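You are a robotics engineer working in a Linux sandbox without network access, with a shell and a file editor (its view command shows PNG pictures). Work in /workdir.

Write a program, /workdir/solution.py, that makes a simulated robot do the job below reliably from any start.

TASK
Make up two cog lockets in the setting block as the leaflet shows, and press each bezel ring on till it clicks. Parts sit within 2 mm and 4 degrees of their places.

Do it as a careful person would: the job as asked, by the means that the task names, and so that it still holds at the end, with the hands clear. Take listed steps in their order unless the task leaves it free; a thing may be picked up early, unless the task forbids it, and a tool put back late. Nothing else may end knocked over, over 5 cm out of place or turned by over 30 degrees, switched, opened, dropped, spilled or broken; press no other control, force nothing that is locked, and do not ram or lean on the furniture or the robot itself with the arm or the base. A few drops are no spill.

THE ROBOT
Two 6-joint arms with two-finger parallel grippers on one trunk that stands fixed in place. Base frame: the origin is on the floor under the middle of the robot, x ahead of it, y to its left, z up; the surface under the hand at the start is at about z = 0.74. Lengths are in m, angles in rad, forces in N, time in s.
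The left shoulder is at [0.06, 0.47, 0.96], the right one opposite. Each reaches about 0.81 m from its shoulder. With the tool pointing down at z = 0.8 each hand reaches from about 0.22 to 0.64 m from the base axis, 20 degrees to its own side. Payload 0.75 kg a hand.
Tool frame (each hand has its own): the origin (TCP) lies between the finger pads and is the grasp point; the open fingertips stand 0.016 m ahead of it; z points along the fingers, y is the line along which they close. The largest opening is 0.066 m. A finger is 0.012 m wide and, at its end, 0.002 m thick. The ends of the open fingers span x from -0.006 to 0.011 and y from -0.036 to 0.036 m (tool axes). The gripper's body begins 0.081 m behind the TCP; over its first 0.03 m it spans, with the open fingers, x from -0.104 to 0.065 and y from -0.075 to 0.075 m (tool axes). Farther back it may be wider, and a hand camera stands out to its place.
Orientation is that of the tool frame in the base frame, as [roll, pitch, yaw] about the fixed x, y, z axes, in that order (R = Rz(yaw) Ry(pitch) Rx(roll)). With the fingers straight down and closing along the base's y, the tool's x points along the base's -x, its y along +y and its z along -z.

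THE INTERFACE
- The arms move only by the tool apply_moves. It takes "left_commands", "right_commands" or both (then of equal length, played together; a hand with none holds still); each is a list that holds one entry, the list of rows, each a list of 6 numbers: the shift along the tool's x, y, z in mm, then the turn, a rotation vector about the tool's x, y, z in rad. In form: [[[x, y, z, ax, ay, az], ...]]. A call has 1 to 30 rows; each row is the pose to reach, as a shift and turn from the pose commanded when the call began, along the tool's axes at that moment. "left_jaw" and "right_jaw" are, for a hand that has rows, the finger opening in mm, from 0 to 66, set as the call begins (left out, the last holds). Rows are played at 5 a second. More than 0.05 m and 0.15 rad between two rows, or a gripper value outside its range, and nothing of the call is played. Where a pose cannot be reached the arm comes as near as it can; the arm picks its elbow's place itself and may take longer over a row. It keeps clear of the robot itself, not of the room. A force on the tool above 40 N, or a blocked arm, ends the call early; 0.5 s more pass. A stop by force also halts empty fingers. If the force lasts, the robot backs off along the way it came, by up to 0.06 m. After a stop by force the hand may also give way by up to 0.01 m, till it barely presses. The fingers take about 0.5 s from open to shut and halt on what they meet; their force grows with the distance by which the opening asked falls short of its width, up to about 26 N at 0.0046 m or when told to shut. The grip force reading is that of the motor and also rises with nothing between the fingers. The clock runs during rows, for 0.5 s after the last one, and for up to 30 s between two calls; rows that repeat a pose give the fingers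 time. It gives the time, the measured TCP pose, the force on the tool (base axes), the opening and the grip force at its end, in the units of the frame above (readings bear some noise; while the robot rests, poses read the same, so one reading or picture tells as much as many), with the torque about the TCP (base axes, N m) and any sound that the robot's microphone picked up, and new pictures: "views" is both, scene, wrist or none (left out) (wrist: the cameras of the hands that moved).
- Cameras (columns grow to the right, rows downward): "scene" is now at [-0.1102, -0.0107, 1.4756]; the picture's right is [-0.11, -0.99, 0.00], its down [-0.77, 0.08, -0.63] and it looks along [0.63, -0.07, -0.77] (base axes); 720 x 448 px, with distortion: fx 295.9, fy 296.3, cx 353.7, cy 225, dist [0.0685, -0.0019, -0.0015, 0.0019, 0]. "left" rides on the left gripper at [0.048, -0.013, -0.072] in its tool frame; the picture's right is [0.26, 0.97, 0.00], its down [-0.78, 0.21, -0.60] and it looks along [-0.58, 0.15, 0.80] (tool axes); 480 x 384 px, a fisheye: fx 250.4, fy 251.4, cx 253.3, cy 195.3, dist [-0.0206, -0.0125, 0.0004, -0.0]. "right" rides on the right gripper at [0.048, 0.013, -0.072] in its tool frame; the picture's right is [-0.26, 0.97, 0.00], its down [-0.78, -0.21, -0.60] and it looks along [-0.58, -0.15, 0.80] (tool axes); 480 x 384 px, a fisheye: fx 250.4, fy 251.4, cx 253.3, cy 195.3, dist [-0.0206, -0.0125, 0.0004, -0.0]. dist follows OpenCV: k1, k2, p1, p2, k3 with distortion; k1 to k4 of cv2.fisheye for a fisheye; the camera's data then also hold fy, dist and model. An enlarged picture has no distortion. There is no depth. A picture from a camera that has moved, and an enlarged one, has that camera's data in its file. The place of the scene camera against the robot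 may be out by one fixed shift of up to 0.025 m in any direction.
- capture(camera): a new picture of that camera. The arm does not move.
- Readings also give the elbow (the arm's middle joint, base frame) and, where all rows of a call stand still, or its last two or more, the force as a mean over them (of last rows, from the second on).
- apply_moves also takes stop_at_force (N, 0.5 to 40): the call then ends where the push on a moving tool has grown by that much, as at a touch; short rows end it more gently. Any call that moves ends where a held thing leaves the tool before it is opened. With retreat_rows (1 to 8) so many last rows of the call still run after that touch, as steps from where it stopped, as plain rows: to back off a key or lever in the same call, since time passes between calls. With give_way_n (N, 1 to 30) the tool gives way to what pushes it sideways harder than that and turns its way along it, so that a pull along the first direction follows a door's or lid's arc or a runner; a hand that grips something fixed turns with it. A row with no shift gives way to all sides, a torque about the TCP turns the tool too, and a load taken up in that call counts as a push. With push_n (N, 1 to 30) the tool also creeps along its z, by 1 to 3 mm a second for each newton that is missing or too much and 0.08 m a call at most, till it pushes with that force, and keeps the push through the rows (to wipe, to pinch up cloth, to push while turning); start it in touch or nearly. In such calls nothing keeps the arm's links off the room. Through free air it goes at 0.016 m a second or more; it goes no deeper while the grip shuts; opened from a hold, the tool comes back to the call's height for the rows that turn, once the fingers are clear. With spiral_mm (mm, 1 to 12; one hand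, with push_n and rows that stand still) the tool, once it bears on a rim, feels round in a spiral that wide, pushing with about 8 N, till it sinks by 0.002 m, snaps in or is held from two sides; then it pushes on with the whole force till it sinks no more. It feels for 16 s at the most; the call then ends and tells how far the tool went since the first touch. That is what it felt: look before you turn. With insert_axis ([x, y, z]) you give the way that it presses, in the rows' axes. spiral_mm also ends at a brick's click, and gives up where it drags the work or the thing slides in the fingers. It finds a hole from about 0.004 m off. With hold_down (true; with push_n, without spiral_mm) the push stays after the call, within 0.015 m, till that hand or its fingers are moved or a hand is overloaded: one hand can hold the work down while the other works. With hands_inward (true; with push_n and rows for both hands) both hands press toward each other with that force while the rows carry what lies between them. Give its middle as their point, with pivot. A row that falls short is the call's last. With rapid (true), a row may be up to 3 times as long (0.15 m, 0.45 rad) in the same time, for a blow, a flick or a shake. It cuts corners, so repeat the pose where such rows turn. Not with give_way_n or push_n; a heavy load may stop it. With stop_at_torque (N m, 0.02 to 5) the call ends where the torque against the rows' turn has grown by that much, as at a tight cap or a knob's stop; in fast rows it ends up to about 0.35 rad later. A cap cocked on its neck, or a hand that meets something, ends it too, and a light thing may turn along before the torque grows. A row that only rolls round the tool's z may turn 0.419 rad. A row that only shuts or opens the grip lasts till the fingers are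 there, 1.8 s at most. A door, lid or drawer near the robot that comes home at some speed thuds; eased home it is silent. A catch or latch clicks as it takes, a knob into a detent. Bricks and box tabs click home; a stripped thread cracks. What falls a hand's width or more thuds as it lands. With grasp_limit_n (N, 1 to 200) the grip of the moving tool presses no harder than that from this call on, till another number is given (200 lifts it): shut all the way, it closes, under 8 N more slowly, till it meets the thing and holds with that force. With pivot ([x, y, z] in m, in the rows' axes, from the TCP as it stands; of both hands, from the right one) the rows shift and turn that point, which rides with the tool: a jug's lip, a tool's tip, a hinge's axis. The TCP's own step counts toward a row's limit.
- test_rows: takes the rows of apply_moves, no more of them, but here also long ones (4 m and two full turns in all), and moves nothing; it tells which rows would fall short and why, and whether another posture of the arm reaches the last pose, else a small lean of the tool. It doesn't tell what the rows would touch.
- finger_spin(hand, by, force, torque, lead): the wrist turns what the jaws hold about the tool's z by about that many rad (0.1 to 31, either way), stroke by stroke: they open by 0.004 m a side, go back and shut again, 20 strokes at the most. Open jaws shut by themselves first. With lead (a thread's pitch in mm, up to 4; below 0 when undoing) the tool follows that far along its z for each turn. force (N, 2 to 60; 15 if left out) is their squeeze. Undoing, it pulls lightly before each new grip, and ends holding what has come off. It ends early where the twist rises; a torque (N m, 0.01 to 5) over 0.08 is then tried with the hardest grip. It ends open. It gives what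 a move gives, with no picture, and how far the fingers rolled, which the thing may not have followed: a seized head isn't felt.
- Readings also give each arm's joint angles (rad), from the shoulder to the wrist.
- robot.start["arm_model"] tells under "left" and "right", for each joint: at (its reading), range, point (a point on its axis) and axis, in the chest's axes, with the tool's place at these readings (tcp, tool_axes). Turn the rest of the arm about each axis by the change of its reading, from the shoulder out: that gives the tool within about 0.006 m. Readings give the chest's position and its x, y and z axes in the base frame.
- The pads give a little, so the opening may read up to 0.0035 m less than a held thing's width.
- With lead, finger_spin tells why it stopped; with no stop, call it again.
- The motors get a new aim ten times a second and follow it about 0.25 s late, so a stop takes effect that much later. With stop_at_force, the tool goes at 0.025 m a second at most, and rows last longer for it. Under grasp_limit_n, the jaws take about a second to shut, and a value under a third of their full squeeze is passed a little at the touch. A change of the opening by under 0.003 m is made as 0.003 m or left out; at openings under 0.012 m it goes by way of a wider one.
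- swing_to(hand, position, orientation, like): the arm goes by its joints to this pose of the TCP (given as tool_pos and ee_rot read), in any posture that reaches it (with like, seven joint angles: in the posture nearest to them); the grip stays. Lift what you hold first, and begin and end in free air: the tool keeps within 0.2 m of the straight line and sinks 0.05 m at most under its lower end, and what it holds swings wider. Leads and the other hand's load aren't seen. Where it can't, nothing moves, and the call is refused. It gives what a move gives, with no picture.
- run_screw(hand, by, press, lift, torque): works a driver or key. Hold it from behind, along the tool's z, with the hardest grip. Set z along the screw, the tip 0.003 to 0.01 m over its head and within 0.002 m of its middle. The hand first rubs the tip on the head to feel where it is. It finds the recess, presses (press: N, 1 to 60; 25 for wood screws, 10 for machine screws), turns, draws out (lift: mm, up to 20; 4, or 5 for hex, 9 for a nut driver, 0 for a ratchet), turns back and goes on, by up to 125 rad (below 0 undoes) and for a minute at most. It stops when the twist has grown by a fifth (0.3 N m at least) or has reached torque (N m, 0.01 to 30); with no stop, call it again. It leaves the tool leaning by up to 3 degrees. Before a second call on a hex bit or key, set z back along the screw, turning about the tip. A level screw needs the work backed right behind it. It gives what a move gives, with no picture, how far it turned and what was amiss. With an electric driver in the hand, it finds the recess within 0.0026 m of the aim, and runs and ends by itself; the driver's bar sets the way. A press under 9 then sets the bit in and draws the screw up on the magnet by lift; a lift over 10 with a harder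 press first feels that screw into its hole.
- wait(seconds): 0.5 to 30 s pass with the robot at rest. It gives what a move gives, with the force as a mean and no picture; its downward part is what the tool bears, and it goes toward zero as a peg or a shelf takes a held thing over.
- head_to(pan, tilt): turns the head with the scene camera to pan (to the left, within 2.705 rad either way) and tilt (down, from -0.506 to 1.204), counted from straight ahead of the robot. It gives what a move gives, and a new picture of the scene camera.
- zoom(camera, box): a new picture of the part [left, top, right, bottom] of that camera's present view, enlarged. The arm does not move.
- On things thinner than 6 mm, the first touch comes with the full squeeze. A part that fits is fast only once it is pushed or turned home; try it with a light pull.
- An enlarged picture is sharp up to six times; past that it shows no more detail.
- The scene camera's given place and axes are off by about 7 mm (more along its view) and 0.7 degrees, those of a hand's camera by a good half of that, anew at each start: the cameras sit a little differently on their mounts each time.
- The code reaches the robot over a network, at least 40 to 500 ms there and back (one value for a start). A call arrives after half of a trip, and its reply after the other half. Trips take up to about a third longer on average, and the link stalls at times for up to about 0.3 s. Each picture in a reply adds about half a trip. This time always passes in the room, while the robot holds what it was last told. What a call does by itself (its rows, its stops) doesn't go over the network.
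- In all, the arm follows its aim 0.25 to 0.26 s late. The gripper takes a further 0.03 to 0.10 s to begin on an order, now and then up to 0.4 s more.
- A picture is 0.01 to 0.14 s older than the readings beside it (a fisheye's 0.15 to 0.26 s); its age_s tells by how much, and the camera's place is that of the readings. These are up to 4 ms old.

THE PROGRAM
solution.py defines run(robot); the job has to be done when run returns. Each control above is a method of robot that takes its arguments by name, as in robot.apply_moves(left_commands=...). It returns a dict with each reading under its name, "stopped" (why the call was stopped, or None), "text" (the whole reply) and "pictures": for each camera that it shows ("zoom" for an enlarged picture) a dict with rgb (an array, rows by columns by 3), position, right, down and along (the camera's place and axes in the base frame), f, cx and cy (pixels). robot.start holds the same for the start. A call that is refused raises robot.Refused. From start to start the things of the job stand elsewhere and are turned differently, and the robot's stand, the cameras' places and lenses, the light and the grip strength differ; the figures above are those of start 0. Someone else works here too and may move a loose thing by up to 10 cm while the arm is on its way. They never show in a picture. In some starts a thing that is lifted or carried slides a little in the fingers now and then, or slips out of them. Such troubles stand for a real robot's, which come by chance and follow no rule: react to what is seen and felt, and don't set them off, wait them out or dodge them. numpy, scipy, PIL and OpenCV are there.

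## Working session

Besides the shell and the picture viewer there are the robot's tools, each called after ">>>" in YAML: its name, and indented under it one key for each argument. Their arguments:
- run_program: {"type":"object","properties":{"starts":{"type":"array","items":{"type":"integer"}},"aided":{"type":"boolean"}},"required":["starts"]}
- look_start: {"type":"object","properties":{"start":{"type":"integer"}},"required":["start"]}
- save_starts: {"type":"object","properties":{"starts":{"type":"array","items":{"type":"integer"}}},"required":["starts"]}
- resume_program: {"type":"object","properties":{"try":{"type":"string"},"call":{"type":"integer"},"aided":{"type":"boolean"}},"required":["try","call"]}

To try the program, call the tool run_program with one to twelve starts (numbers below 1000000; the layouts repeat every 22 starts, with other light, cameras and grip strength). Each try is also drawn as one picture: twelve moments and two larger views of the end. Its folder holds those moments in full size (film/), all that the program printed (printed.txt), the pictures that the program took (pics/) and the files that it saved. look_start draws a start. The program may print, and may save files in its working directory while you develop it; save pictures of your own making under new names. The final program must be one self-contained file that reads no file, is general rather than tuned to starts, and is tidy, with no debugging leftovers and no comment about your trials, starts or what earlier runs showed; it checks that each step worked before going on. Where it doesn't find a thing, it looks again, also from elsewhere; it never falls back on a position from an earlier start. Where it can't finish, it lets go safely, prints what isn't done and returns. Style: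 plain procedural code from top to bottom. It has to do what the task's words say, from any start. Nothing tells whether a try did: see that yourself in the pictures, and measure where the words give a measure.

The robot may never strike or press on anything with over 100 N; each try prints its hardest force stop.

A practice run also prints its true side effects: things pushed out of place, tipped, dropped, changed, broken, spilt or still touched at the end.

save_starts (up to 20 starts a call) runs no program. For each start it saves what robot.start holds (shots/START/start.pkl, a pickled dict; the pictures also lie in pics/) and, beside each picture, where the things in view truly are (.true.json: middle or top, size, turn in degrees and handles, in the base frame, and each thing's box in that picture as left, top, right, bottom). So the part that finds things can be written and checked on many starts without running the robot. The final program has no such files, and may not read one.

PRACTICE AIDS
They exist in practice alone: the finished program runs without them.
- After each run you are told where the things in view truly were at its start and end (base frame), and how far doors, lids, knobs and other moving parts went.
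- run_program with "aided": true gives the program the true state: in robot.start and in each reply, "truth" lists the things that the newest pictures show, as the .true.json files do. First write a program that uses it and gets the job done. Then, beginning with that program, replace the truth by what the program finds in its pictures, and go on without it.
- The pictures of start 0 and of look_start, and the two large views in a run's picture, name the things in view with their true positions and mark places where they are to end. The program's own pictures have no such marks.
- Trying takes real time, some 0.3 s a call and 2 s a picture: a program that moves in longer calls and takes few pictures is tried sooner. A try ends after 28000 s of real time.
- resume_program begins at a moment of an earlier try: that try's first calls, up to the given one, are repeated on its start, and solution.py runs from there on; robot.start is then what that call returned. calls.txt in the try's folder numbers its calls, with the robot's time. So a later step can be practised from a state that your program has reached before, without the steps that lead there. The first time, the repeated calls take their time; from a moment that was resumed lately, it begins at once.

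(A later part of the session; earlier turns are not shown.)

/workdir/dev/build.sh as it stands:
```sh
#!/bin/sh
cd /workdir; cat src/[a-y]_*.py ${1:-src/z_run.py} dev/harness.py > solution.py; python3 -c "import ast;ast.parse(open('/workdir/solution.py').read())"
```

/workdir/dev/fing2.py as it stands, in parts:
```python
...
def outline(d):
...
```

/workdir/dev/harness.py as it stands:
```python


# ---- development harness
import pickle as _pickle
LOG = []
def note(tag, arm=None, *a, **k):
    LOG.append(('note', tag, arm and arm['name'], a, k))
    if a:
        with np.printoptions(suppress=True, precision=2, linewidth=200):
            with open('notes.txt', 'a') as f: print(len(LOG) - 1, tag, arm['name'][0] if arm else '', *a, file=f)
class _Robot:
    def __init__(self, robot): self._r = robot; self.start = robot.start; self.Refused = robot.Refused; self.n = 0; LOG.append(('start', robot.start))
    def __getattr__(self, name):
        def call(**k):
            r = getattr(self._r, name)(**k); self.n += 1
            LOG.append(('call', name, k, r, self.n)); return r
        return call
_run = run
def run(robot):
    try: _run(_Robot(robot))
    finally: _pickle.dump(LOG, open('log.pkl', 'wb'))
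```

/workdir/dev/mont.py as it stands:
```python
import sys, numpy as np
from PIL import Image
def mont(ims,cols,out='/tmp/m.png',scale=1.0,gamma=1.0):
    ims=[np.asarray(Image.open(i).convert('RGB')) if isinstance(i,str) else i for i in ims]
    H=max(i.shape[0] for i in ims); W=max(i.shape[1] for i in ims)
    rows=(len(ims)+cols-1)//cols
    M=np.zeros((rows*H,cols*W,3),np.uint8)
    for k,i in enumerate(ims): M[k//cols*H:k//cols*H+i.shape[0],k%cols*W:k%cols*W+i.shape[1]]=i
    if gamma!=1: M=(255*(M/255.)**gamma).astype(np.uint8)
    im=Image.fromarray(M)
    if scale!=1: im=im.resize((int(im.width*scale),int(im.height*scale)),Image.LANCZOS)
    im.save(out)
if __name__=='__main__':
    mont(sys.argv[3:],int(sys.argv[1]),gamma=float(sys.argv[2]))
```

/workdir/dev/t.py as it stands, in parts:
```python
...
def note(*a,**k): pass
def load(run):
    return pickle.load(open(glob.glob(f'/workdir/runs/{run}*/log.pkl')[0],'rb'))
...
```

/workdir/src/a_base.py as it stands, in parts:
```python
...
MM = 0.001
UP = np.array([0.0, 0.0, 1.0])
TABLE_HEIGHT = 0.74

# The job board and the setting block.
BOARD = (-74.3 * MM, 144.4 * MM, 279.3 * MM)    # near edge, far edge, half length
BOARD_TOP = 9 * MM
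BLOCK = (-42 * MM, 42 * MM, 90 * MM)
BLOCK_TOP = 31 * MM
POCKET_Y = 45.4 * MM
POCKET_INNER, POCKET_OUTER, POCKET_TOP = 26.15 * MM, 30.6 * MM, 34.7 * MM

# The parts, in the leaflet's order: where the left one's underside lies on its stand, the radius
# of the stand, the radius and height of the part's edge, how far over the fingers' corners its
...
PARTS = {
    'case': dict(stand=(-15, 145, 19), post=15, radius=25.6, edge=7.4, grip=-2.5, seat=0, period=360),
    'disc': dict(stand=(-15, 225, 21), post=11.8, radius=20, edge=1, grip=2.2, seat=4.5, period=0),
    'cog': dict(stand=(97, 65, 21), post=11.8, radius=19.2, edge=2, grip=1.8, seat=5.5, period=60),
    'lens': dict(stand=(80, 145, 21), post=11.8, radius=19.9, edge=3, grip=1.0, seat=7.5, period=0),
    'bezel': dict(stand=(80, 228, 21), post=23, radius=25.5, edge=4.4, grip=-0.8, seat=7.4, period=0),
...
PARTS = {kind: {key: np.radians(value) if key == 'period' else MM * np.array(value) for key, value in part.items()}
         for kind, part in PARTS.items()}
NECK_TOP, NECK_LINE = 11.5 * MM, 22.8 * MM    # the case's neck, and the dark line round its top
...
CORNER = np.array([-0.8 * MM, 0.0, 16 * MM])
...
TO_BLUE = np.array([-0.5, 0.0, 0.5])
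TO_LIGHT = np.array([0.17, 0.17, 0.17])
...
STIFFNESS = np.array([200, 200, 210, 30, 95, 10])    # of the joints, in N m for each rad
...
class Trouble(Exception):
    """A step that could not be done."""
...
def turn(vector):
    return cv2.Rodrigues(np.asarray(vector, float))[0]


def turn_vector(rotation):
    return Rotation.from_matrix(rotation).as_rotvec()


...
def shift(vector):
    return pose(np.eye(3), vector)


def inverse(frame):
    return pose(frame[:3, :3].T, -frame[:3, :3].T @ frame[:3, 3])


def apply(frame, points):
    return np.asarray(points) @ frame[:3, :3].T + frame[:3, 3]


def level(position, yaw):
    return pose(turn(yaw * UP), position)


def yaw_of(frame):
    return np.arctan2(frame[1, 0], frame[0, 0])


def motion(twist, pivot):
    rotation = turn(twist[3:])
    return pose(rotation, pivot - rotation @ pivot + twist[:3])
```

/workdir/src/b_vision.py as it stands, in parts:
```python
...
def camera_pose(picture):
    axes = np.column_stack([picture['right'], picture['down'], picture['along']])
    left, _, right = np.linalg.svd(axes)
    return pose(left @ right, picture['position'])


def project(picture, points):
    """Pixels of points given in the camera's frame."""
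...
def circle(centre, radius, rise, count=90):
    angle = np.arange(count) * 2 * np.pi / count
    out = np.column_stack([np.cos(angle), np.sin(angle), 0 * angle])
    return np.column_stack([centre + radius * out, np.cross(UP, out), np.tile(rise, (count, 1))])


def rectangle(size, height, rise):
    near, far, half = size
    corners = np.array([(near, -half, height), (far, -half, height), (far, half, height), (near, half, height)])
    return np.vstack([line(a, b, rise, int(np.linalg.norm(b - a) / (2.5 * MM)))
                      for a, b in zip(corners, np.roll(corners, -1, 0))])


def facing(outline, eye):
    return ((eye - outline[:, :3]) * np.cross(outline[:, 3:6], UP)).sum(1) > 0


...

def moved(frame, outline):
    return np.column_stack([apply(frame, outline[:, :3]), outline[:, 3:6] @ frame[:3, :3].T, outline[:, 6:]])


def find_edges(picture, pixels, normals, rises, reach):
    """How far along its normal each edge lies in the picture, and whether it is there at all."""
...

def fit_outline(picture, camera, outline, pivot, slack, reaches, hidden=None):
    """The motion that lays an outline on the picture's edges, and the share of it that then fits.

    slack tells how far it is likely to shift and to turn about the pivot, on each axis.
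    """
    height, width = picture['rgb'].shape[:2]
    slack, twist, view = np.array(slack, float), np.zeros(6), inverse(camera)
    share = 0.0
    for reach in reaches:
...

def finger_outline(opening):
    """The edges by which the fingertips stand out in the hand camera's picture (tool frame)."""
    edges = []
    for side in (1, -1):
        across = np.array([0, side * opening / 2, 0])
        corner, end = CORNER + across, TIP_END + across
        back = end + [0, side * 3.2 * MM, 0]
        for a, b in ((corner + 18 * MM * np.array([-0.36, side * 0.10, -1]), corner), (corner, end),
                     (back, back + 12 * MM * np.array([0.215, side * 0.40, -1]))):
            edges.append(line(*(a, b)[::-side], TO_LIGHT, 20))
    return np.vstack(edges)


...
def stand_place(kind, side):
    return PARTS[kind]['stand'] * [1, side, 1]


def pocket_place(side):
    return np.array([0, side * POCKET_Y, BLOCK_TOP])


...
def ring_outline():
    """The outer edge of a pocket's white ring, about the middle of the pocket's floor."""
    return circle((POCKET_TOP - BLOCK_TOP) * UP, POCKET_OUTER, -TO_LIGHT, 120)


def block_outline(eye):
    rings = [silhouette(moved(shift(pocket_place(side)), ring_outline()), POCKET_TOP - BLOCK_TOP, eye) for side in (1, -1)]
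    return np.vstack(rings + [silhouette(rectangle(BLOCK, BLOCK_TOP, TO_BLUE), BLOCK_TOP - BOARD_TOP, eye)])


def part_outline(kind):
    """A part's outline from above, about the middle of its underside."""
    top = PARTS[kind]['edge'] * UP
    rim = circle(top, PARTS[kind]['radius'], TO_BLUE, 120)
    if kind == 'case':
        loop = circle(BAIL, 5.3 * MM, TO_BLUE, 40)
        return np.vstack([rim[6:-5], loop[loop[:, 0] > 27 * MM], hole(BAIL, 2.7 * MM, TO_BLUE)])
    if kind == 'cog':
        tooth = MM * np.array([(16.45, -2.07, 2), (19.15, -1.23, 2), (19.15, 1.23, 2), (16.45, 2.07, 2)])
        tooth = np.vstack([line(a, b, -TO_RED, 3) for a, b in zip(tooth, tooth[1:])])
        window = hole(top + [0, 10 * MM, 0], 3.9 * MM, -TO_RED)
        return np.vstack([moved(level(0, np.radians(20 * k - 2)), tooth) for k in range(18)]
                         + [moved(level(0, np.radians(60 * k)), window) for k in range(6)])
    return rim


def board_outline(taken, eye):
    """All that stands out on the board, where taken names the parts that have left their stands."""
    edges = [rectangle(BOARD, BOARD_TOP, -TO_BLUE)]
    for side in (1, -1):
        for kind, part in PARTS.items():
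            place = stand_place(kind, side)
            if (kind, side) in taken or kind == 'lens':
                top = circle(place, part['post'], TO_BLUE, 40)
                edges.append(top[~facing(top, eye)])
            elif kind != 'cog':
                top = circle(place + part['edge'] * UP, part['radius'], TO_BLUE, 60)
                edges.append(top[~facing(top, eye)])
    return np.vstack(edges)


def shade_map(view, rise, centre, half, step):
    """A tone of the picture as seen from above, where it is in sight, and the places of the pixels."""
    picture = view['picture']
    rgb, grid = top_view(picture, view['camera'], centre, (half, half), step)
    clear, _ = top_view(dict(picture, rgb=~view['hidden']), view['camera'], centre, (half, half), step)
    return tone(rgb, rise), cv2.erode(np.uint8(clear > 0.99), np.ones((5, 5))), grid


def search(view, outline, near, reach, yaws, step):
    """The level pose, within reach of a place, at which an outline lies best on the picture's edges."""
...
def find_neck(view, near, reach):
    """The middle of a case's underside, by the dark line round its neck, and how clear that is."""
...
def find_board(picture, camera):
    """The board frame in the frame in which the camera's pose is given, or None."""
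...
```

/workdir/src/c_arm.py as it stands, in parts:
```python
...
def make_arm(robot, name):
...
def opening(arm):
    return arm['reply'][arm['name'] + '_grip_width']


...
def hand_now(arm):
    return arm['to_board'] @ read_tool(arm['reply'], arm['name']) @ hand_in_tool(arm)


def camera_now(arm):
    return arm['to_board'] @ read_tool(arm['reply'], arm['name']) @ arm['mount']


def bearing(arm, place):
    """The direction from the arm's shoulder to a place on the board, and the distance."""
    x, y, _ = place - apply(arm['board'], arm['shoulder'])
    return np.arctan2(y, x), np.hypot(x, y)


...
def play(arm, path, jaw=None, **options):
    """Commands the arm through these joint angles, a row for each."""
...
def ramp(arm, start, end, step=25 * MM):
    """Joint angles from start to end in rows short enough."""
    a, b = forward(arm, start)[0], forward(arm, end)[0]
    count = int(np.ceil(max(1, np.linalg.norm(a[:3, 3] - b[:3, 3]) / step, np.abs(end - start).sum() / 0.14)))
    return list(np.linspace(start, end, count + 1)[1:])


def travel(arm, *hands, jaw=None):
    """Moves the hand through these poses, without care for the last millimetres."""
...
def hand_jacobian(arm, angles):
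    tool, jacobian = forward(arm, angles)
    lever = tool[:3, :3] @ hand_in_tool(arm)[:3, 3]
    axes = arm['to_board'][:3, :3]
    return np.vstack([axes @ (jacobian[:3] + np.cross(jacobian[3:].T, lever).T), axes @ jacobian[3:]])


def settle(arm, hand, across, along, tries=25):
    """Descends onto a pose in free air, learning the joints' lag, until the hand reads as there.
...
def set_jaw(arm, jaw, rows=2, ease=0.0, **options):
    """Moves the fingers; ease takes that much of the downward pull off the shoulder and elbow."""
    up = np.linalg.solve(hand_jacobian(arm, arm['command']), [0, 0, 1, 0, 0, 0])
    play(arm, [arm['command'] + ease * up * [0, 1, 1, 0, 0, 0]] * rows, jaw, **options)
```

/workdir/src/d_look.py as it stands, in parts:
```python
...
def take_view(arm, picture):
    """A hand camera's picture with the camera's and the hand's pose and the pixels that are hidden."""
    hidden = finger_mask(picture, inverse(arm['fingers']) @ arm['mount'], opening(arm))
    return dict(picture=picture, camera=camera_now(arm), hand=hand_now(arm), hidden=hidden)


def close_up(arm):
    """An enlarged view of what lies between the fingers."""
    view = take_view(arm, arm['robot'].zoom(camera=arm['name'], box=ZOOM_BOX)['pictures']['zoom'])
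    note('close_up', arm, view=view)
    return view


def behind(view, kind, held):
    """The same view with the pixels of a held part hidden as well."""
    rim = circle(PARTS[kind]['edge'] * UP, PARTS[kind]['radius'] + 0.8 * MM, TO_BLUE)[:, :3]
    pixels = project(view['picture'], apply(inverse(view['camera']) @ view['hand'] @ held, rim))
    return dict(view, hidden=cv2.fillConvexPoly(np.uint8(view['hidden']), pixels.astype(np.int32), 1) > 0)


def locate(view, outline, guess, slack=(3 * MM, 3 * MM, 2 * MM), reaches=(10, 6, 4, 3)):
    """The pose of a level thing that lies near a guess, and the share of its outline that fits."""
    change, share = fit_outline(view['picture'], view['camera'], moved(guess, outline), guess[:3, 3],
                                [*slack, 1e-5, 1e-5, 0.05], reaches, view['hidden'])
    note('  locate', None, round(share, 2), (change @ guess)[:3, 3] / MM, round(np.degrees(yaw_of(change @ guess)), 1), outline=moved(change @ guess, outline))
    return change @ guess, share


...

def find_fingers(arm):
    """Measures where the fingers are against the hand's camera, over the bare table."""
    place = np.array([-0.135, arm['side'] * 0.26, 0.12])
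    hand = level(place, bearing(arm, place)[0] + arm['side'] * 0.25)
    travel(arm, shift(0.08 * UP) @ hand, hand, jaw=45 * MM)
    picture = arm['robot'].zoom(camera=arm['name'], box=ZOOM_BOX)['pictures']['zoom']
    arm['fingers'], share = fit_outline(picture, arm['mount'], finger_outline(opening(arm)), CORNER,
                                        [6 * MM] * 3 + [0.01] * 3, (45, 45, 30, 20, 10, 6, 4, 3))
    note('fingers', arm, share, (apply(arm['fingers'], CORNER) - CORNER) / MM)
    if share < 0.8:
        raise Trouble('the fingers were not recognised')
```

```bash
cd /workdir && python3 - <<'E'
s=open('src/a_base.py').read()
old=s[s.index("# The job board and"):s.index("# The parts, in")]
s=s.replace(old,'''# The tops of the job board and the setting block: near edge, far edge, half length and height.
BOARD = MM * np.array([-74.3, 144.4, 279.3, 9])
BLOCK = MM * np.array([-41.7, 41.7, 89.8, 29.3])
POCKET = MM * np.array([0, 45, 31])    # the middle of the left pocket's floor
RING_RADIUS, RING_TOP = 30.6 * MM, 4 * MM    # the white ring round a pocket

''')
open('src/a_base.py','w').write(s)
s=open('src/b_vision.py').read()
s=s.replace('''def rectangle(size, height, rise):
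    near, far, half = size
''','''def rectangle(size, rise):
    near, far, half, height = size
''')
i=s.index("def facing"); j=s.index("def moved")
s=s[:i]+'''def far_side(outline, eye):
    """The part of a top face's outline whose wall is turned away from the eye."""
    return outline[((eye - outline[:, :3]) * np.cross(outline[:, 3:6], UP)).sum(1) < 0]


'''+s[j:]
i=s.index("def fit_outline"); j=s.index("def finger_outline")
s=s[:i]+'''def fit_outlines(view, bodies, reaches):
    """The motions that lay outlines on a view's edges, and the share of each that then fits.

    A body is an outline, a pivot, and how far it is likely to shift and to turn about the pivot on
    each axis. Further bodies ride on the first.
    """
    picture, to_camera = view['picture'], inverse(view['camera'])
    height, width = view['hidden'].shape
    outlines, pivots, slack = zip(*bodies)
    owner = np.repeat(range(len(bodies)), [len(outline) for outline in outlines])
    twist = np.zeros(6 * len(bodies))

    def motions(twist):
        first, *others = map(motion, twist.reshape(-1, 6) * slack, pivots)
        return [first] + [first @ other for other in others]

    def placed(twist):
        return np.vstack([moved(to_camera @ change, outline) for change, outline in zip(motions(twist), outlines)])

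    def misses(twist):
        return (project(picture, placed(twist)[seen, :3]) * normals).sum(1) - goals

    for reach in reaches:
        now = placed(twist)
        pixels = project(picture, now[:, :3])
        seen = (now[:, 2] > 0.02) & (pixels > 6).all(1) & (pixels < [width - 7, height - 7]).all(1)
        seen[seen] = ~view['hidden'][pixels[seen, 1].astype(int), pixels[seen, 0].astype(int)]
        if seen.sum() < 20:
            return motions(0 * twist), [0.0] * len(bodies)
        now, pixels = now[seen], pixels[seen]
        along = project(picture, now[:, :3] + 1e-4 * now[:, 3:6]) - pixels
        normals = along[:, ::-1] * [-1, 1] / np.linalg.norm(along, axis=1)[:, None]
        offsets, found = find_edges(picture, pixels, normals, now[:, 6:], reach)
        goals, scale = (pixels * normals).sum(1) + offsets, max(0.4, reach / 5)
        slopes = np.column_stack([(misses(twist + 1e-3 * unit) + offsets) / 1e-3 for unit in np.eye(len(twist))])
        for _ in range(6):
            miss = misses(twist)
            weights = found / (1 + (miss / scale) ** 2) / (4 * scale) ** 2
            twist -= np.linalg.solve(slopes.T @ (slopes * weights[:, None]) + np.eye(len(twist)),
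                                     slopes.T @ (weights * miss) + twist)
    fits = found & (np.abs(misses(twist)) < 1.2)
    return motions(twist), [fits[owner[seen] == k].sum() / max(40, np.sum(owner[seen] == k)) for k in range(len(bodies))]


'''+s[j:]
s=s.replace("return np.array([0, side * POCKET_Y, BLOCK_TOP])","return POCKET * [1, side, 1]")
s=s.replace("circle((POCKET_TOP - BLOCK_TOP) * UP, POCKET_OUTER, -TO_LIGHT, 120)","circle(RING_TOP * UP, RING_RADIUS, -TO_LIGHT, 120)")
i=s.index("def block_outline"); j=s.index("def part_outline")
s=s[:i]+'''def block_outline():
    rings = [moved(shift(pocket_place(side)), ring_outline()) for side in (1, -1)]
    return np.vstack(rings + [rectangle(BLOCK, TO_BLUE + TO_LIGHT)])


'''+s[j:]
i=s.index("def board_outline"); j=s.index("def shade_map")
s=s[:i]+'''def board_outline(taken, eye):
    """All that stands out on the board, where taken names the parts that have left their stands."""
    edges = [rectangle(BOARD, -TO_BLUE)]
    for side in (1, -1):
        for kind, part in PARTS.items():
            place = stand_place(kind, side)
            if (kind, side) in taken or kind == 'lens':
                edges.append(far_side(circle(place, part['post'], TO_BLUE, 40), eye))
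            elif kind != 'cog':
                edges.append(far_side(circle(place + part['edge'] * UP, part['radius'], TO_BLUE, 60), eye))
    return np.vstack(edges)


'''+s[j:]
s=s.replace("BOARD_TOP","BOARD[3]")
open('src/b_vision.py','w').write(s)

s=open('src/d_look.py').read()
i=s.index("def locate"); j=s.index("def find_fingers")
s=s[:i]+'''def locate(view, outline, guess, depth=2 * MM, reaches=(10, 6, 4, 3)):
    """The pose of a level thing that lies near a guess, and the share of its outline that fits."""
    slack = [3 * MM, 3 * MM, depth, 0, 0, 0.05]
    (change,), (share,) = fit_outlines(view, [(moved(guess, outline), guess[:3, 3], slack)], reaches)
    note('  locate', None, round(share, 2), (change @ guess)[:3, 3] / MM, round(np.degrees(yaw_of(change @ guess)), 1), outline=moved(change @ guess, outline))
    return change @ guess, share


def fit_board(view, job, offset):
    """How far off a view's camera is, how the block stands, and the shares of both that fit."""
    eye = apply(offset, view['camera'][:3, 3])
    board = board_outline(job['taken'], eye), apply(offset @ view['camera'], [0, 0, 0.11]), [0.01] * 3 + [0.05] * 3
    block = far_side(moved(job['block'], block_outline()), eye), job['block'][:3, 3], [2 * MM, 2 * MM, 0, 0, 0, 0.02]
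    changes, shares = fit_outlines(dict(view, camera=offset @ view['camera']), [board, block], (30, 30, 20, 12, 6, 4, 3))
    return shares, inverse(changes[0]) @ offset, inverse(changes[0]) @ changes[1] @ job['block']


def look(arm, job, kind=None, held=None, spread=0.0):
    """Finds from a wide view where the hand truly is over the board, and where the block stands."""
    view = take_view(arm, arm['robot'].capture(camera=arm['name'])['pictures'][arm['name']])
    if kind:
        view = behind(view, kind, held)
    steps = np.arange(-round(spread / 0.02), round(spread / 0.02) + 1) * 0.02
    shares, error, block = max((fit_board(view, job, shift((x, y, 0))) for x in steps for y in steps), key=lambda fit: fit[0])
    note('look', arm, np.array(shares), (error @ view['hand'] - view['hand'])[:3, 3] / MM, np.degrees(turn_vector(error[:3, :3])), 'block', block[:2, 3] / MM, round(np.degrees(yaw_of(block)), 1), view=dict(view), error=error, taken=set(job['taken']), block=job['block'])
    if shares[0] < 0.4:
        raise Trouble('the board was not recognised')
    arm['to_board'] = error @ arm['to_board']
    if shares[1] > 0.7:
        job['block'] = block
    return dict(view, camera=camera_now(arm), hand=hand_now(arm))


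'''+s[j:]
s=s.replace('''    arm['fingers'], share = fit_outline(picture, arm['mount'], finger_outline(opening(arm)), CORNER,
                                        [6 * MM] * 3 + [0.01] * 3, (45, 45, 30, 20, 10, 6, 4, 3))
''','''    view = dict(picture=picture, camera=arm['mount'], hidden=np.zeros(picture['rgb'].shape[:2], bool))
    fingers = finger_outline(opening(arm)), CORNER, [6 * MM] * 3 + [0.01] * 3
    (arm['fingers'],), (share,) = fit_outlines(view, [fingers], (45, 45, 30, 20, 10, 6, 4, 3))
''')
open('src/d_look.py','w').write(s)
E
cat > dev/t13.py <<'E'
exec(open('/workdir/dev/t.py').read())
for run in sys.argv[1:]:
    L=load(run); job=dict(block=np.eye(4))
    for i,e in enumerate(L):
        if e[0]=='note' and e[1]=='PART': print(e[3][:2])
        if e[0]=='note' and e[1]=='look':
            pic=list(L[i-1][3]['pictures'].values())[0]; cam=e[4]['camera']; hid=e[4]['hidden']; job['taken']=e[4]['taken']
            g=motion(np.array([0.005,-0.004,0.003,0.02,-0.02,0.02]),cam[:3,3])@cam
            t=time.time(); sh,err,b=fit_board(dict(picture=pic,camera=g,hidden=hid),job,np.eye(4)); t=time.time()-t
            c=err@g
            if sh[1]>.7: job['block']=b
            print(i,e[2],'old',e[3][0],'new',np.array(sh),(apply(c,[0,0,.11])-apply(cam,[0,0,.11]))/MM,np.degrees(turn_vector(c[:3,:3]@cam[:3,:3].T)),'block',b[:2,3]/MM,'%.1f'%np.degrees(yaw_of(b)),'cam',c[:3,3].round(2),'%.2f'%t)
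E
python3 dev/t13.py 015_start0 015_start6 | head -50
```

```text
9 right old 0.93 new [0.97 0.96] [-0.48  0.11  0.09] [-0.05 -0.14  0.04] block [-0.16 -0.21] 0.0 cam [-0.03 -0.26  0.26] 0.05
16 left old 0.9 new [0.99 0.74] [-1.08  0.23 -0.43] [-0.15 -0.39  0.04] block [0.01 0.46] -0.1 cam [-0.01  0.25  0.25] 0.04
('case', -1)
20 right old 0.81 new [0.97 0.87] [-0.23  0.37  0.08] [-0.08 -0.17  0.03] block [ 0.04 -0.08] -0.1 cam [-0.   -0.16  0.18] 0.04
26 right old 0.63 new [0.96 0.79] [-0.02  0.1   0.26] [-0.08 -0.24  0.04] block [ 0.04 -0.13] -0.2 cam [-0.01 -0.15  0.14] 0.03
108 right old 0.81 new [0.94 0.94] [-0.29  0.26 -0.4 ] [-0.09 -0.09  0.04] block [ 0.1  -0.13] 0.0 cam [ 0.01 -0.06  0.18] 0.03
114 right old 0.77 new [0.91 0.97] [-0.48  0.55 -0.47] [-0.2  -0.19  0.08] block [-0.01 -0.13] 0.1 cam [ 0.01 -0.05  0.15] 0.03
181 right old 0.59 new [0.9  0.99] [-4.42 -0.57 -1.52] [ 0.33 -2.79 -0.66] block [-2.46 -0.99] -1.7 cam [ 0.01 -0.06  0.15] 0.04
('case', 1)
189 right old 0.93 new [0.98 0.33] [-0.12 -0.   -0.11] [ 0.03 -0.08 -0.03] block [-2.79 -0.98] -1.5 cam [-0.01  0.13  0.18] 0.03
195 right old 0.86 new [0.93 0.35] [ 0.03 -0.01  0.08] [-0.03 -0.02  0.02] block [-2.79 -0.98] -1.6 cam [-0.01  0.13  0.14] 0.03
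265 right old 0.76 new [0.95 0.91] [-2.15 -4.44 -1.01] [ 0.93 -1.22 -0.49] block [-2.57 -2.47] -1.8 cam [0.   0.04 0.16] 0.03
271 right old 0.78 new [0.92 0.94] [-2.05 -4.25 -2.22] [ 1.17 -0.79 -0.63] block [-2.72 -3.21] -1.7 cam [-0.    0.03  0.15] 0.03
368 right old 0.79 new [0.92 0.97] [-1.64 -3.97 -1.38] [ 2.14 -0.79 -1.22] block [-2.43 -3.56] -1.8 cam [0.   0.03 0.14] 0.03
('disc', -1)
376 right old 0.68 new [0.99 0.69] [-0.41 -0.16 -0.25] [ 0.26 -0.53 -0.03] block [-3.09 -2.72] -2.2 cam [-0.02 -0.24  0.15] 0.03
382 right old 0.69 new [0.97 0.97] [-0.12 -0.49  0.36] [-1.04 -0.58  1.37] block [-2.73 -3.58] -2.0 cam [-0.   -0.24  0.13] 0.02
9 right old 0.9 new [0.93 0.8 ] [0.35 0.23 0.54] [-0.04  0.13 -0.  ] block [-0.01  0.04] 0.1 cam [-0.01 -0.25  0.28] 0.05
16 left old 0.91 new [0.99 0.67] [ 0.34 -0.23  0.69] [ 0.05  0.12 -0.02] block [ 0.05 -0.31] 0.1 cam [-0.01  0.25  0.25] 0.04
('case', -1)
20 right old 0.84 new [0.99 0.89] [-0.02  0.51  0.2 ] [-0.14 -0.02  0.03] block [-0.01 -0.16] -0.0 cam [-0.   -0.15  0.19] 0.04
26 right old 0.66 new [0.98 0.78] [0.67 1.92 0.75] [-0.72  0.27  0.38] block [-0.08 -0.14] -0.1 cam [-0.   -0.15  0.15] 0.03
54 right old 0.84 new [0.95 0.92] [-0.2   0.02 -0.37] [-0.03 -0.1   0.03] block [ 0.15 -0.34] 0.0 cam [ 0.02 -0.05  0.19] 0.03
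60 right old 0.76 new [0.91 0.94] [ 0.08  0.46 -0.34] [-0.27  0.16  0.14] block [ 0.05 -0.31] 0.0 cam [ 0.02 -0.05  0.16] 0.03
133 right old 0.76 new [0.97 0.97] [-2.52 -1.71 -1.19] [ 0.32 -1.21 -0.35] block [-1.5 -2.1] -0.9 cam [ 0.01 -0.06  0.15] 0.04
('case', 1)
142 left old 0.58 new [0.98 0.69] [-2.63 -1.49 -0.7 ] [-0.36 -1.73  0.14] block [-1.89 -1.79] -1.0 cam [-0.01  0.16  0.17] 0.03
148 left old 0.56 new [0.96 0.74] [-0.12 -0.08  0.18] [-0.69 -0.35  0.33] block [-2.13 -1.83] -1.0 cam [-0.01  0.16  0.13] 0.03
180 left old 0.77 new [0.99 0.88] [-3.36 -3.84 -0.61] [ 0.91 -2.08 -0.43] block [-1.63 -1.99] -1.0 cam [-0.    0.06  0.17] 0.03
188 left old 0.69 new [1.   0.81] [-2.25 -3.82 -0.54] [ 0.96 -1.71 -0.51] block [-1.47 -1.86] -1.0 cam [-0.    0.05  0.15] 0.03
365 left old 0.63 new [1.   0.87] [-1.64 -3.54 -0.32] [ 0.62 -1.46 -0.42] block [-1.77 -3.06] -0.5 cam [-0.    0.05  0.14] 0.03
('disc', -1)
374 right old 0.76 new [0.99 0.94] [-1.71  0.86  0.16] [-0.86 -1.39  0.47] block [-2.84 -3.04] -0.7 cam [-0.   -0.24  0.18] 0.03
380 right old 0.66 new [0.98 0.96] [-0.4   0.23  0.07] [-1.11 -0.64  0.74] block [-2.03 -3.05] -0.6 cam [ 0.   -0.23  0.14] 0.03
420 right old 0.81 new [1.   0.92] [-3.72 -3.93 -2.34] [ 0.73 -1.25 -0.36] block [-1.86 -4.03] -0.3 cam [ 0.02 -0.05  0.19] 0.03
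424 right old 0.72 new [1.   0.93] [-3.29 -3.83 -1.72] [ 0.4  -1.49 -0.23] block [-2.02 -4.11] -0.3 cam [ 0.01 -0.06  0.16] 0.03
481 right old 0.77 new [1.   0.94] [-3.18 -3.93 -0.7 ] [-0.1  -1.82  0.03] block [-1.88 -4.48] -0.3 cam [ 0.01 -0.06  0.16] 0.04
('disc', 1)
490 left old 0.61 new [0.99 0.69] [-1.    0.69  0.55] [-0.95 -1.01  0.11] block [-2.55 -4.44] -0.1 cam [-0.02  0.23  0.18] 0.03
496 left old 0.78 new [0.98 0.15] [-0.02  0.01 -0.03] [-0.19 -0.02  0.09] block [-2.42 -4.48] -0.0 cam [-0.01  0.24  0.13] 0.02
538 left old 0.78 new [1.   0.88] [-3.69 -5.84 -1.73] [ 0.63 -1.94 -0.24] block [-1.9  -3.74] -0.5 cam [-0.    0.05  0.18] 0.03
544 left old 0.72 new [1.   0.87] [-2.86 -5.52 -1.32] [ 0.55 -1.75 -0.26] block [-1.8  -3.62] -0.4 cam [0.   0.05 0.16] 0.03
649 left old 0.57 new [1.   0.85] [-1.88 -6.18 -0.3 ] [ 0.59 -1.72 -0.45] block [-2.01 -5.74] -0.5 cam [-0.    0.06  0.15] 0.03
('cog', -1)
658 right old 0.76 new [0.89 0.96] [-3.6  -6.03  3.8 ] [ 0.03 -1.91  0.  ] block [-2.09 -6.46] -0.5 cam [ 0.1  -0.08  0.18] 0.04
662 right old 0.72 new [0.94 0.84] [-3.16 -6.06  4.21] [ 0.48 -2.3   0.15] block [-1.87 -6.93] -0.4 cam [ 0.1  -0.08  0.15] 0.03
684 right old 0.72 new [0.96 0.98] [-4.92 -7.13 -1.96] [ 0.63 -2.2  -0.28] block [-2.26 -7.03] -0.3 cam [ 0.   -0.06  0.19] 0.04
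690 right old 0.72 new [0.96 0.97] [-4.28 -6.7  -2.37] [ 0.58 -2.33 -0.3 ] block [-2.45 -6.89] -0.4 cam [-0.   -0.06  0.16] 0.03
767 right old 0.77 new [0.96 0.97] [-3.53 -6.55 -0.79] [-0.19 -2.2   0.04] block [-2.21 -7.14] -0.3 cam [ 0.   -0.07  0.16] 0.04
('cog', 1)Exception ignored on flushing sys.stdout:
BrokenPipeError: [Errno 32] Broken pipe
```

```bash
cd /workdir && sed -i 's/\[2 \* MM, 2 \* MM, 0, 0, 0, 0.02\]/[6 * MM, 6 * MM, 0, 0, 0, 0.05]/' src/d_look.py && python3 dev/t13.py 015_start0 | cut -c1-150 | head -20
cat > dev/x1.py <<'E'
# ---------------------------------------------------------------- the job

def hand_for(place, held, heading):
    """The hand's pose that puts a point, given in the hand's frame, at a place."""
    return level(place - turn(heading * UP) @ held, heading)


def park(arm):
    """Raises the hand and puts it aside, ahead of its shoulder."""
    now = hand_now(arm)
    aside = apply(arm['board'], arm['shoulder'] * [1, 1, 0] + [0.42, -arm['side'] * 0.04, TABLE_HEIGHT + 0.17])
    travel(arm, shift(max(0, 0.1 - now[2, 3]) * UP) @ now, level(aside, bearing(arm, aside)[0] + arm['side'] * 0.25))
    arm['parked'] = True


def choose_arm(arms, places):
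    """The arm that best reaches these places and the heading for its hand; the other is put aside."""
    arm = min(arms, key=lambda arm: max(bearing(arm, place)[1] for place in places))
    for other in arms:
        if other is not arm and not other['parked']:
            park(other)
    directions, distances = np.array([bearing(arm, place) for place in places]).T
    arm['parked'], arm['lean'] = False, np.interp(distances.min(), (0.43, 0.53), (0.35, 0.5))
    return arm, arm['side'] * (max(arm['side'] * directions) + 0.2)


def find_part(view, kind, near, reach, step=0.5 * MM):
    period, outline = PARTS[kind]['period'], part_outline(kind)
    guess, score = search(view, outline, near, reach, np.arange(-period / 2, period / 2 + 0.01, 0.06), step)
    note('  search', None, round(score, 2), guess[:3, 3] / MM)
    return locate(view, outline, guess, depth=1 * MM)


def fetch(arm, job, kind, side, heading):
    """Picks a part up, and tells how it lies in the hand."""
    part, outline = PARTS[kind], part_outline(kind)
    grip = np.array([1 * MM, 0, part['grip']])
    place = stand_place(kind, side)
    travel(arm, shift(55 * MM * UP) @ hand_for(place, grip, heading), jaw=2 * part['radius'] + 13 * MM)
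    look(arm, job)
    settle(arm, shift(16 * MM * UP) @ hand_for(place, grip, heading), 2.5 * MM, 3 * MM)
    look(arm, job)
    found, share = find_part(close_up(arm), kind, place, 15 * MM)
    if share < 0.6:
        raise Trouble(f'the {kind} was not found')
    for _ in range(4):
        settle(arm, hand_for(found[:3, 3], grip, heading), 0.8 * MM, 0.6 * MM)
        view = close_up(arm)
        found, share = locate(view, outline, found, depth=1 * MM)
        miss = (inverse(view['hand']) @ found)[:3, 3] - grip
        note('before grip', arm, miss / MM)
        if (np.abs(miss) < MM * np.array([1.1, 1.5, 0.8])).all():
            break
    set_jaw(arm, 0, 6, ease=4 * MM, grasp_limit_n=6)
    job['taken'].add((kind, side))
    held = inverse(view['hand']) @ found
    travel(arm, shift(0.05 * UP) @ hand_now(arm))
    view = close_up(arm)
    found, share = locate(view, outline, view['hand'] @ level(held[:3, 3] * [1, 0, 1], yaw_of(held)), depth=1.5 * MM)
    held = inverse(view['hand']) @ found
    note('lifted', arm, held[:3, 3] / MM, round(np.degrees(yaw_of(held) + heading), 1), opening(arm) / MM, arm['reply'][arm['name'] + '_gripper_force'])
    if share < 0.6 or abs(opening(arm) - 2 * part['radius']) < -1 or opening(arm) < 2 * part['radius'] - 4 * MM:
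        raise Trouble(f'the {kind} is not in the hand')
    return held


def find_pocket(view, job, side):
    guess = job['block'] @ shift(pocket_place(side))
    return locate(view, ring_outline(), guess, reaches=(8, 6, 4, 3))


def put(arm, job, kind, side, held, heading):
    """Holds a part just over its seat and lets it go."""
    part = PARTS[kind]
    rim = RING_TOP if kind == 'case' else NECK_TOP
    gap = {'case': 0.5, 'bezel': 1.2}.get(kind, 2.0) * MM

    def above(seat, height):
        turned = yaw_of(job['block']) - yaw_of(held) if part['period'] else heading
        return hand_for(seat + (rim + gap + max(0, held[2, 3]) + height) * UP, held[:3, 3], turned)

    seat = apply(job['block'], pocket_place(side))
    travel(arm, above(seat, 45 * MM))
    look(arm, job, kind, held)
    close_up(arm)
    seat = apply(job['block'], pocket_place(side))
    settle(arm, above(seat, 10 * MM), 3 * MM, 3 * MM)
    look(arm, job, kind, held)
    seat = apply(job['block'], pocket_place(side))
    settle(arm, above(seat + job['necks'][side], 3 * MM), 1.5 * MM, 1.5 * MM)
    for attempt in range(8):
        view = close_up(arm)
        if kind in ('disc', 'cog'):
            found, share = locate(view, part_outline(kind), view['hand'] @ held, depth=0.5 * MM)
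            note('  held', arm, ((inverse(view['hand']) @ found) - held)[:3, 3] / MM)
        view = behind(view, kind, held)
        pocket, share = find_pocket(view, job, side)
        if kind in ('disc', 'cog', 'lens'):
            neck, clear = find_neck(view, pocket[:3, 3], 1.6 * MM)
            note('  neck', arm, round(clear, 2), (neck - pocket[:3, 3]) / MM, job['necks'][side] / MM)
        seat = pocket[:3, 3] + job['necks'][side]
        miss = above(seat, 0)[:3, 3] - view['hand'][:3, 3]
        miss[:2] = seat[:2] - (view['hand'] @ held)[:2, 3]
        note('over', arm, -miss / MM, round(np.degrees(yaw_of(view['hand'] @ held) - yaw_of(job['block'])), 1))
        if np.hypot(*miss[:2]) < 0.45 * MM and abs(miss[2]) < 1.8 * MM:
            break
        settle(arm, above(seat, 0), 0.35 * MM, 1.3 * MM)
    set_jaw(arm, opening(arm) + 8 * MM, 1)
    travel(arm, shift(15 * MM * UP) @ hand_now(arm), jaw=66 * MM)
    view = close_up(arm)
    pocket, share = find_pocket(view, job, side)
    if kind != 'bezel':
        neck, clear = find_neck(view, pocket[:3, 3], 2.5 * MM)
        job['necks'][side] = neck - pocket[:3, 3]
        note('released neck', arm, round(clear, 2), job['necks'][side] / MM)
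    if kind in ('disc', 'cog'):
        found, share = locate(view, part_outline(kind), level(neck + part['seat'] * UP, yaw_of(job['block'])), depth=4 * MM)
        note('released part', arm, (found[:3, 3] - neck) / MM)
    return pocket[:3, 3] + job['necks'][side]


def press(arm, seat, heading):
    """Presses a bezel straight down with both fingertips until it clicks."""
    name = arm['name']
    set_jaw(arm, 41 * MM, grasp_limit_n=200)
    settle(arm, level(seat + 19 * MM * UP, heading), 0.7 * MM, 1.0 * MM)
    close_up(arm)
    jacobian = hand_jacobian(arm, arm['command'])
    up = np.linalg.solve(jacobian, [0, 0, 1, 0, 0, 0])
    path = [arm['command'], arm['command'] - (hand_now(arm)[2, 3] - seat[2] - 14 * MM) * up]
    play(arm, ramp(arm, *path, 1.5 * MM) + [path[-1]] * 3)
    for force in (8, 12, 16, 20, 24, 28, 32, 35):
        felt = arm['to_board'][:3, :3] @ arm['reply'][name + '_mean force']
        note('push', arm, force, felt, arm['reply'][name + '_moment'], (hand_now(arm)[:3, 3] - seat) / MM, opening(arm) / MM, sorted(set(arm['reply']) - KEYS))
        if 'click' in arm['reply']['text']:
            print([l for l in arm['reply']['text'].split('\n') if 'click' in l])
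            break
        path.append(path[-1] + jacobian[:3].T @ ((felt - force * UP) * [0.6, 0.6, 0.9]) / STIFFNESS)
        if not play(arm, ramp(arm, *path[-2:], 2 * MM) + [path[-1]] * 3):
            note('push stopped', arm, arm['reply']['stopped'])
            path = [arm['command']]
            break
    close_up(arm)
    play(arm, path[::-1])
    travel(arm, shift(15 * MM * UP) @ hand_now(arm))
    set_jaw(arm, 66 * MM)
    close_up(arm)


def run(robot):
    global KEYS
    KEYS = set(robot.start)
    arms = [make_arm(robot, name) for name in ('right', 'left')]
    scene = robot.start['pictures']['scene']
    board = find_board(scene, camera_pose(scene))
    job = dict(taken=set(), block=np.eye(4), necks={1: np.zeros(3), -1: np.zeros(3)})
    for arm in arms:
        arm['board'] = arm['to_board'] = inverse(board)
        find_fingers(arm)
        arm['lean'] = 0.45
        place = np.array([-0.03, arm['side'] * 0.24, 0.16])
        travel(arm, level(place, bearing(arm, place)[0] + arm['side'] * 0.25))
        look(arm, job, spread=0.06)
        arm['board'] = arm['to_board']
        arm['parked'] = False
    for kind in PARTS:
        for side in (-1, 1):
            arm, heading = choose_arm(arms, [stand_place(kind, side), apply(job['block'], pocket_place(side))])
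            note('PART', arm, kind, side, round(heading, 2), arm['reply']['time_s'])
            try:
                held = fetch(arm, job, kind, side, heading)
                seat = put(arm, job, kind, side, held, heading)
                if kind == 'bezel':
                    press(arm, seat, heading)
            except Trouble as trouble:
                print(kind, side, trouble)
                note('TROUBLE', arm, str(trouble))
                travel(arm, shift(0.04 * UP) @ hand_now(arm), jaw=66 * MM)
                look(arm, job)
            travel(arm, shift(0.035 * UP) @ hand_now(arm))
    for arm in arms:
        park(arm)
E
sh dev/build.sh dev/x1.py
```

```text
9 right old 0.93 new [0.97 0.95] [-0.53  0.13  0.05] [-0.06 -0.16  0.05] block [-0.19 -0.3 ] 0.0 cam [-0.03 -0.26  0.26] 0.05
16 left old 0.9 new [0.99 0.76] [-1.01 -0.04 -0.37] [-0.03 -0.37  0.01] block [-0.1   1.03] -0.0 cam [-0.01  0.25  0.25] 0.04
('case', -1)
20 right old 0.81 new [0.97 0.86] [-0.23  0.38  0.06] [-0.1  -0.16  0.04] block [ 0.01 -0.17] -0.1 cam [-0.   -0.16  0.18] 0.04
26 right old 0.63 new [0.96 0.79] [-0.02  0.1   0.25] [-0.08 -0.24  0.04] block [ 0.04 -0.13] -0.2 cam [-0.01 -0.15  0.14] 0.03
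108 right old 0.81 new [0.94 0.94] [-0.28  0.26 -0.4 ] [-0.09 -0.09  0.04] block [ 0.1  -0.13] 0.1 cam [ 0.01 -0.06  0.18] 0.03
114 right old 0.77 new [0.9  0.97] [-0.5   0.56 -0.48] [-0.2  -0.2   0.08] block [-0.02 -0.13] 0.1 cam [ 0.01 -0.05  0.15] 0.03
181 right old 0.59 new [0.99 0.98] [-4.78 -2.62 -1.67] [ 0.41 -2.98 -0.73] block [-2.68 -3.04] -1.8 cam [ 0.01 -0.06  0.15] 0.04
('case', 1)
189 right old 0.93 new [0.98 0.33] [-0.15  0.   -0.12] [ 0.03 -0.1  -0.04] block [-2.96 -3.03] -1.6 cam [-0.01  0.13  0.18] 0.03
195 right old 0.86 new [0.93 0.35] [ 0.02 -0.    0.06] [-0.02 -0.02  0.02] block [-3.06 -3.03] -1.7 cam [-0.01  0.13  0.14] 0.03
265 right old 0.76 new [0.95 0.91] [-2.58 -5.37 -1.19] [ 1.11 -1.47 -0.57] block [-2.83 -3.46] -1.8 cam [0.   0.04 0.16] 0.03
271 right old 0.78 new [0.92 0.94] [-2.21 -4.62 -2.25] [ 1.24 -0.93 -0.67] block [-2.84 -3.56] -1.7 cam [-0.    0.03  0.15] 0.03
368 right old 0.79 new [0.92 0.97] [-1.62 -4.11 -1.38] [ 2.17 -0.77 -1.23] block [-2.42 -3.7 ] -1.8 cam [0.   0.03 0.14] 0.03
('disc', -1)
376 right old 0.68 new [0.99 0.77] [-0.45 -0.18 -0.26] [ 0.31 -0.58 -0.04] block [-2.94  0.12] -2.2 cam [-0.02 -0.24  0.15] 0.03
382 right old 0.69 new [0.99 0.93] [-0.13 -0.49  0.36] [-1.03 -0.59  1.37] block [-2.5  -1.67] -2.2 cam [-0.   -0.24  0.13] 0.03
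```

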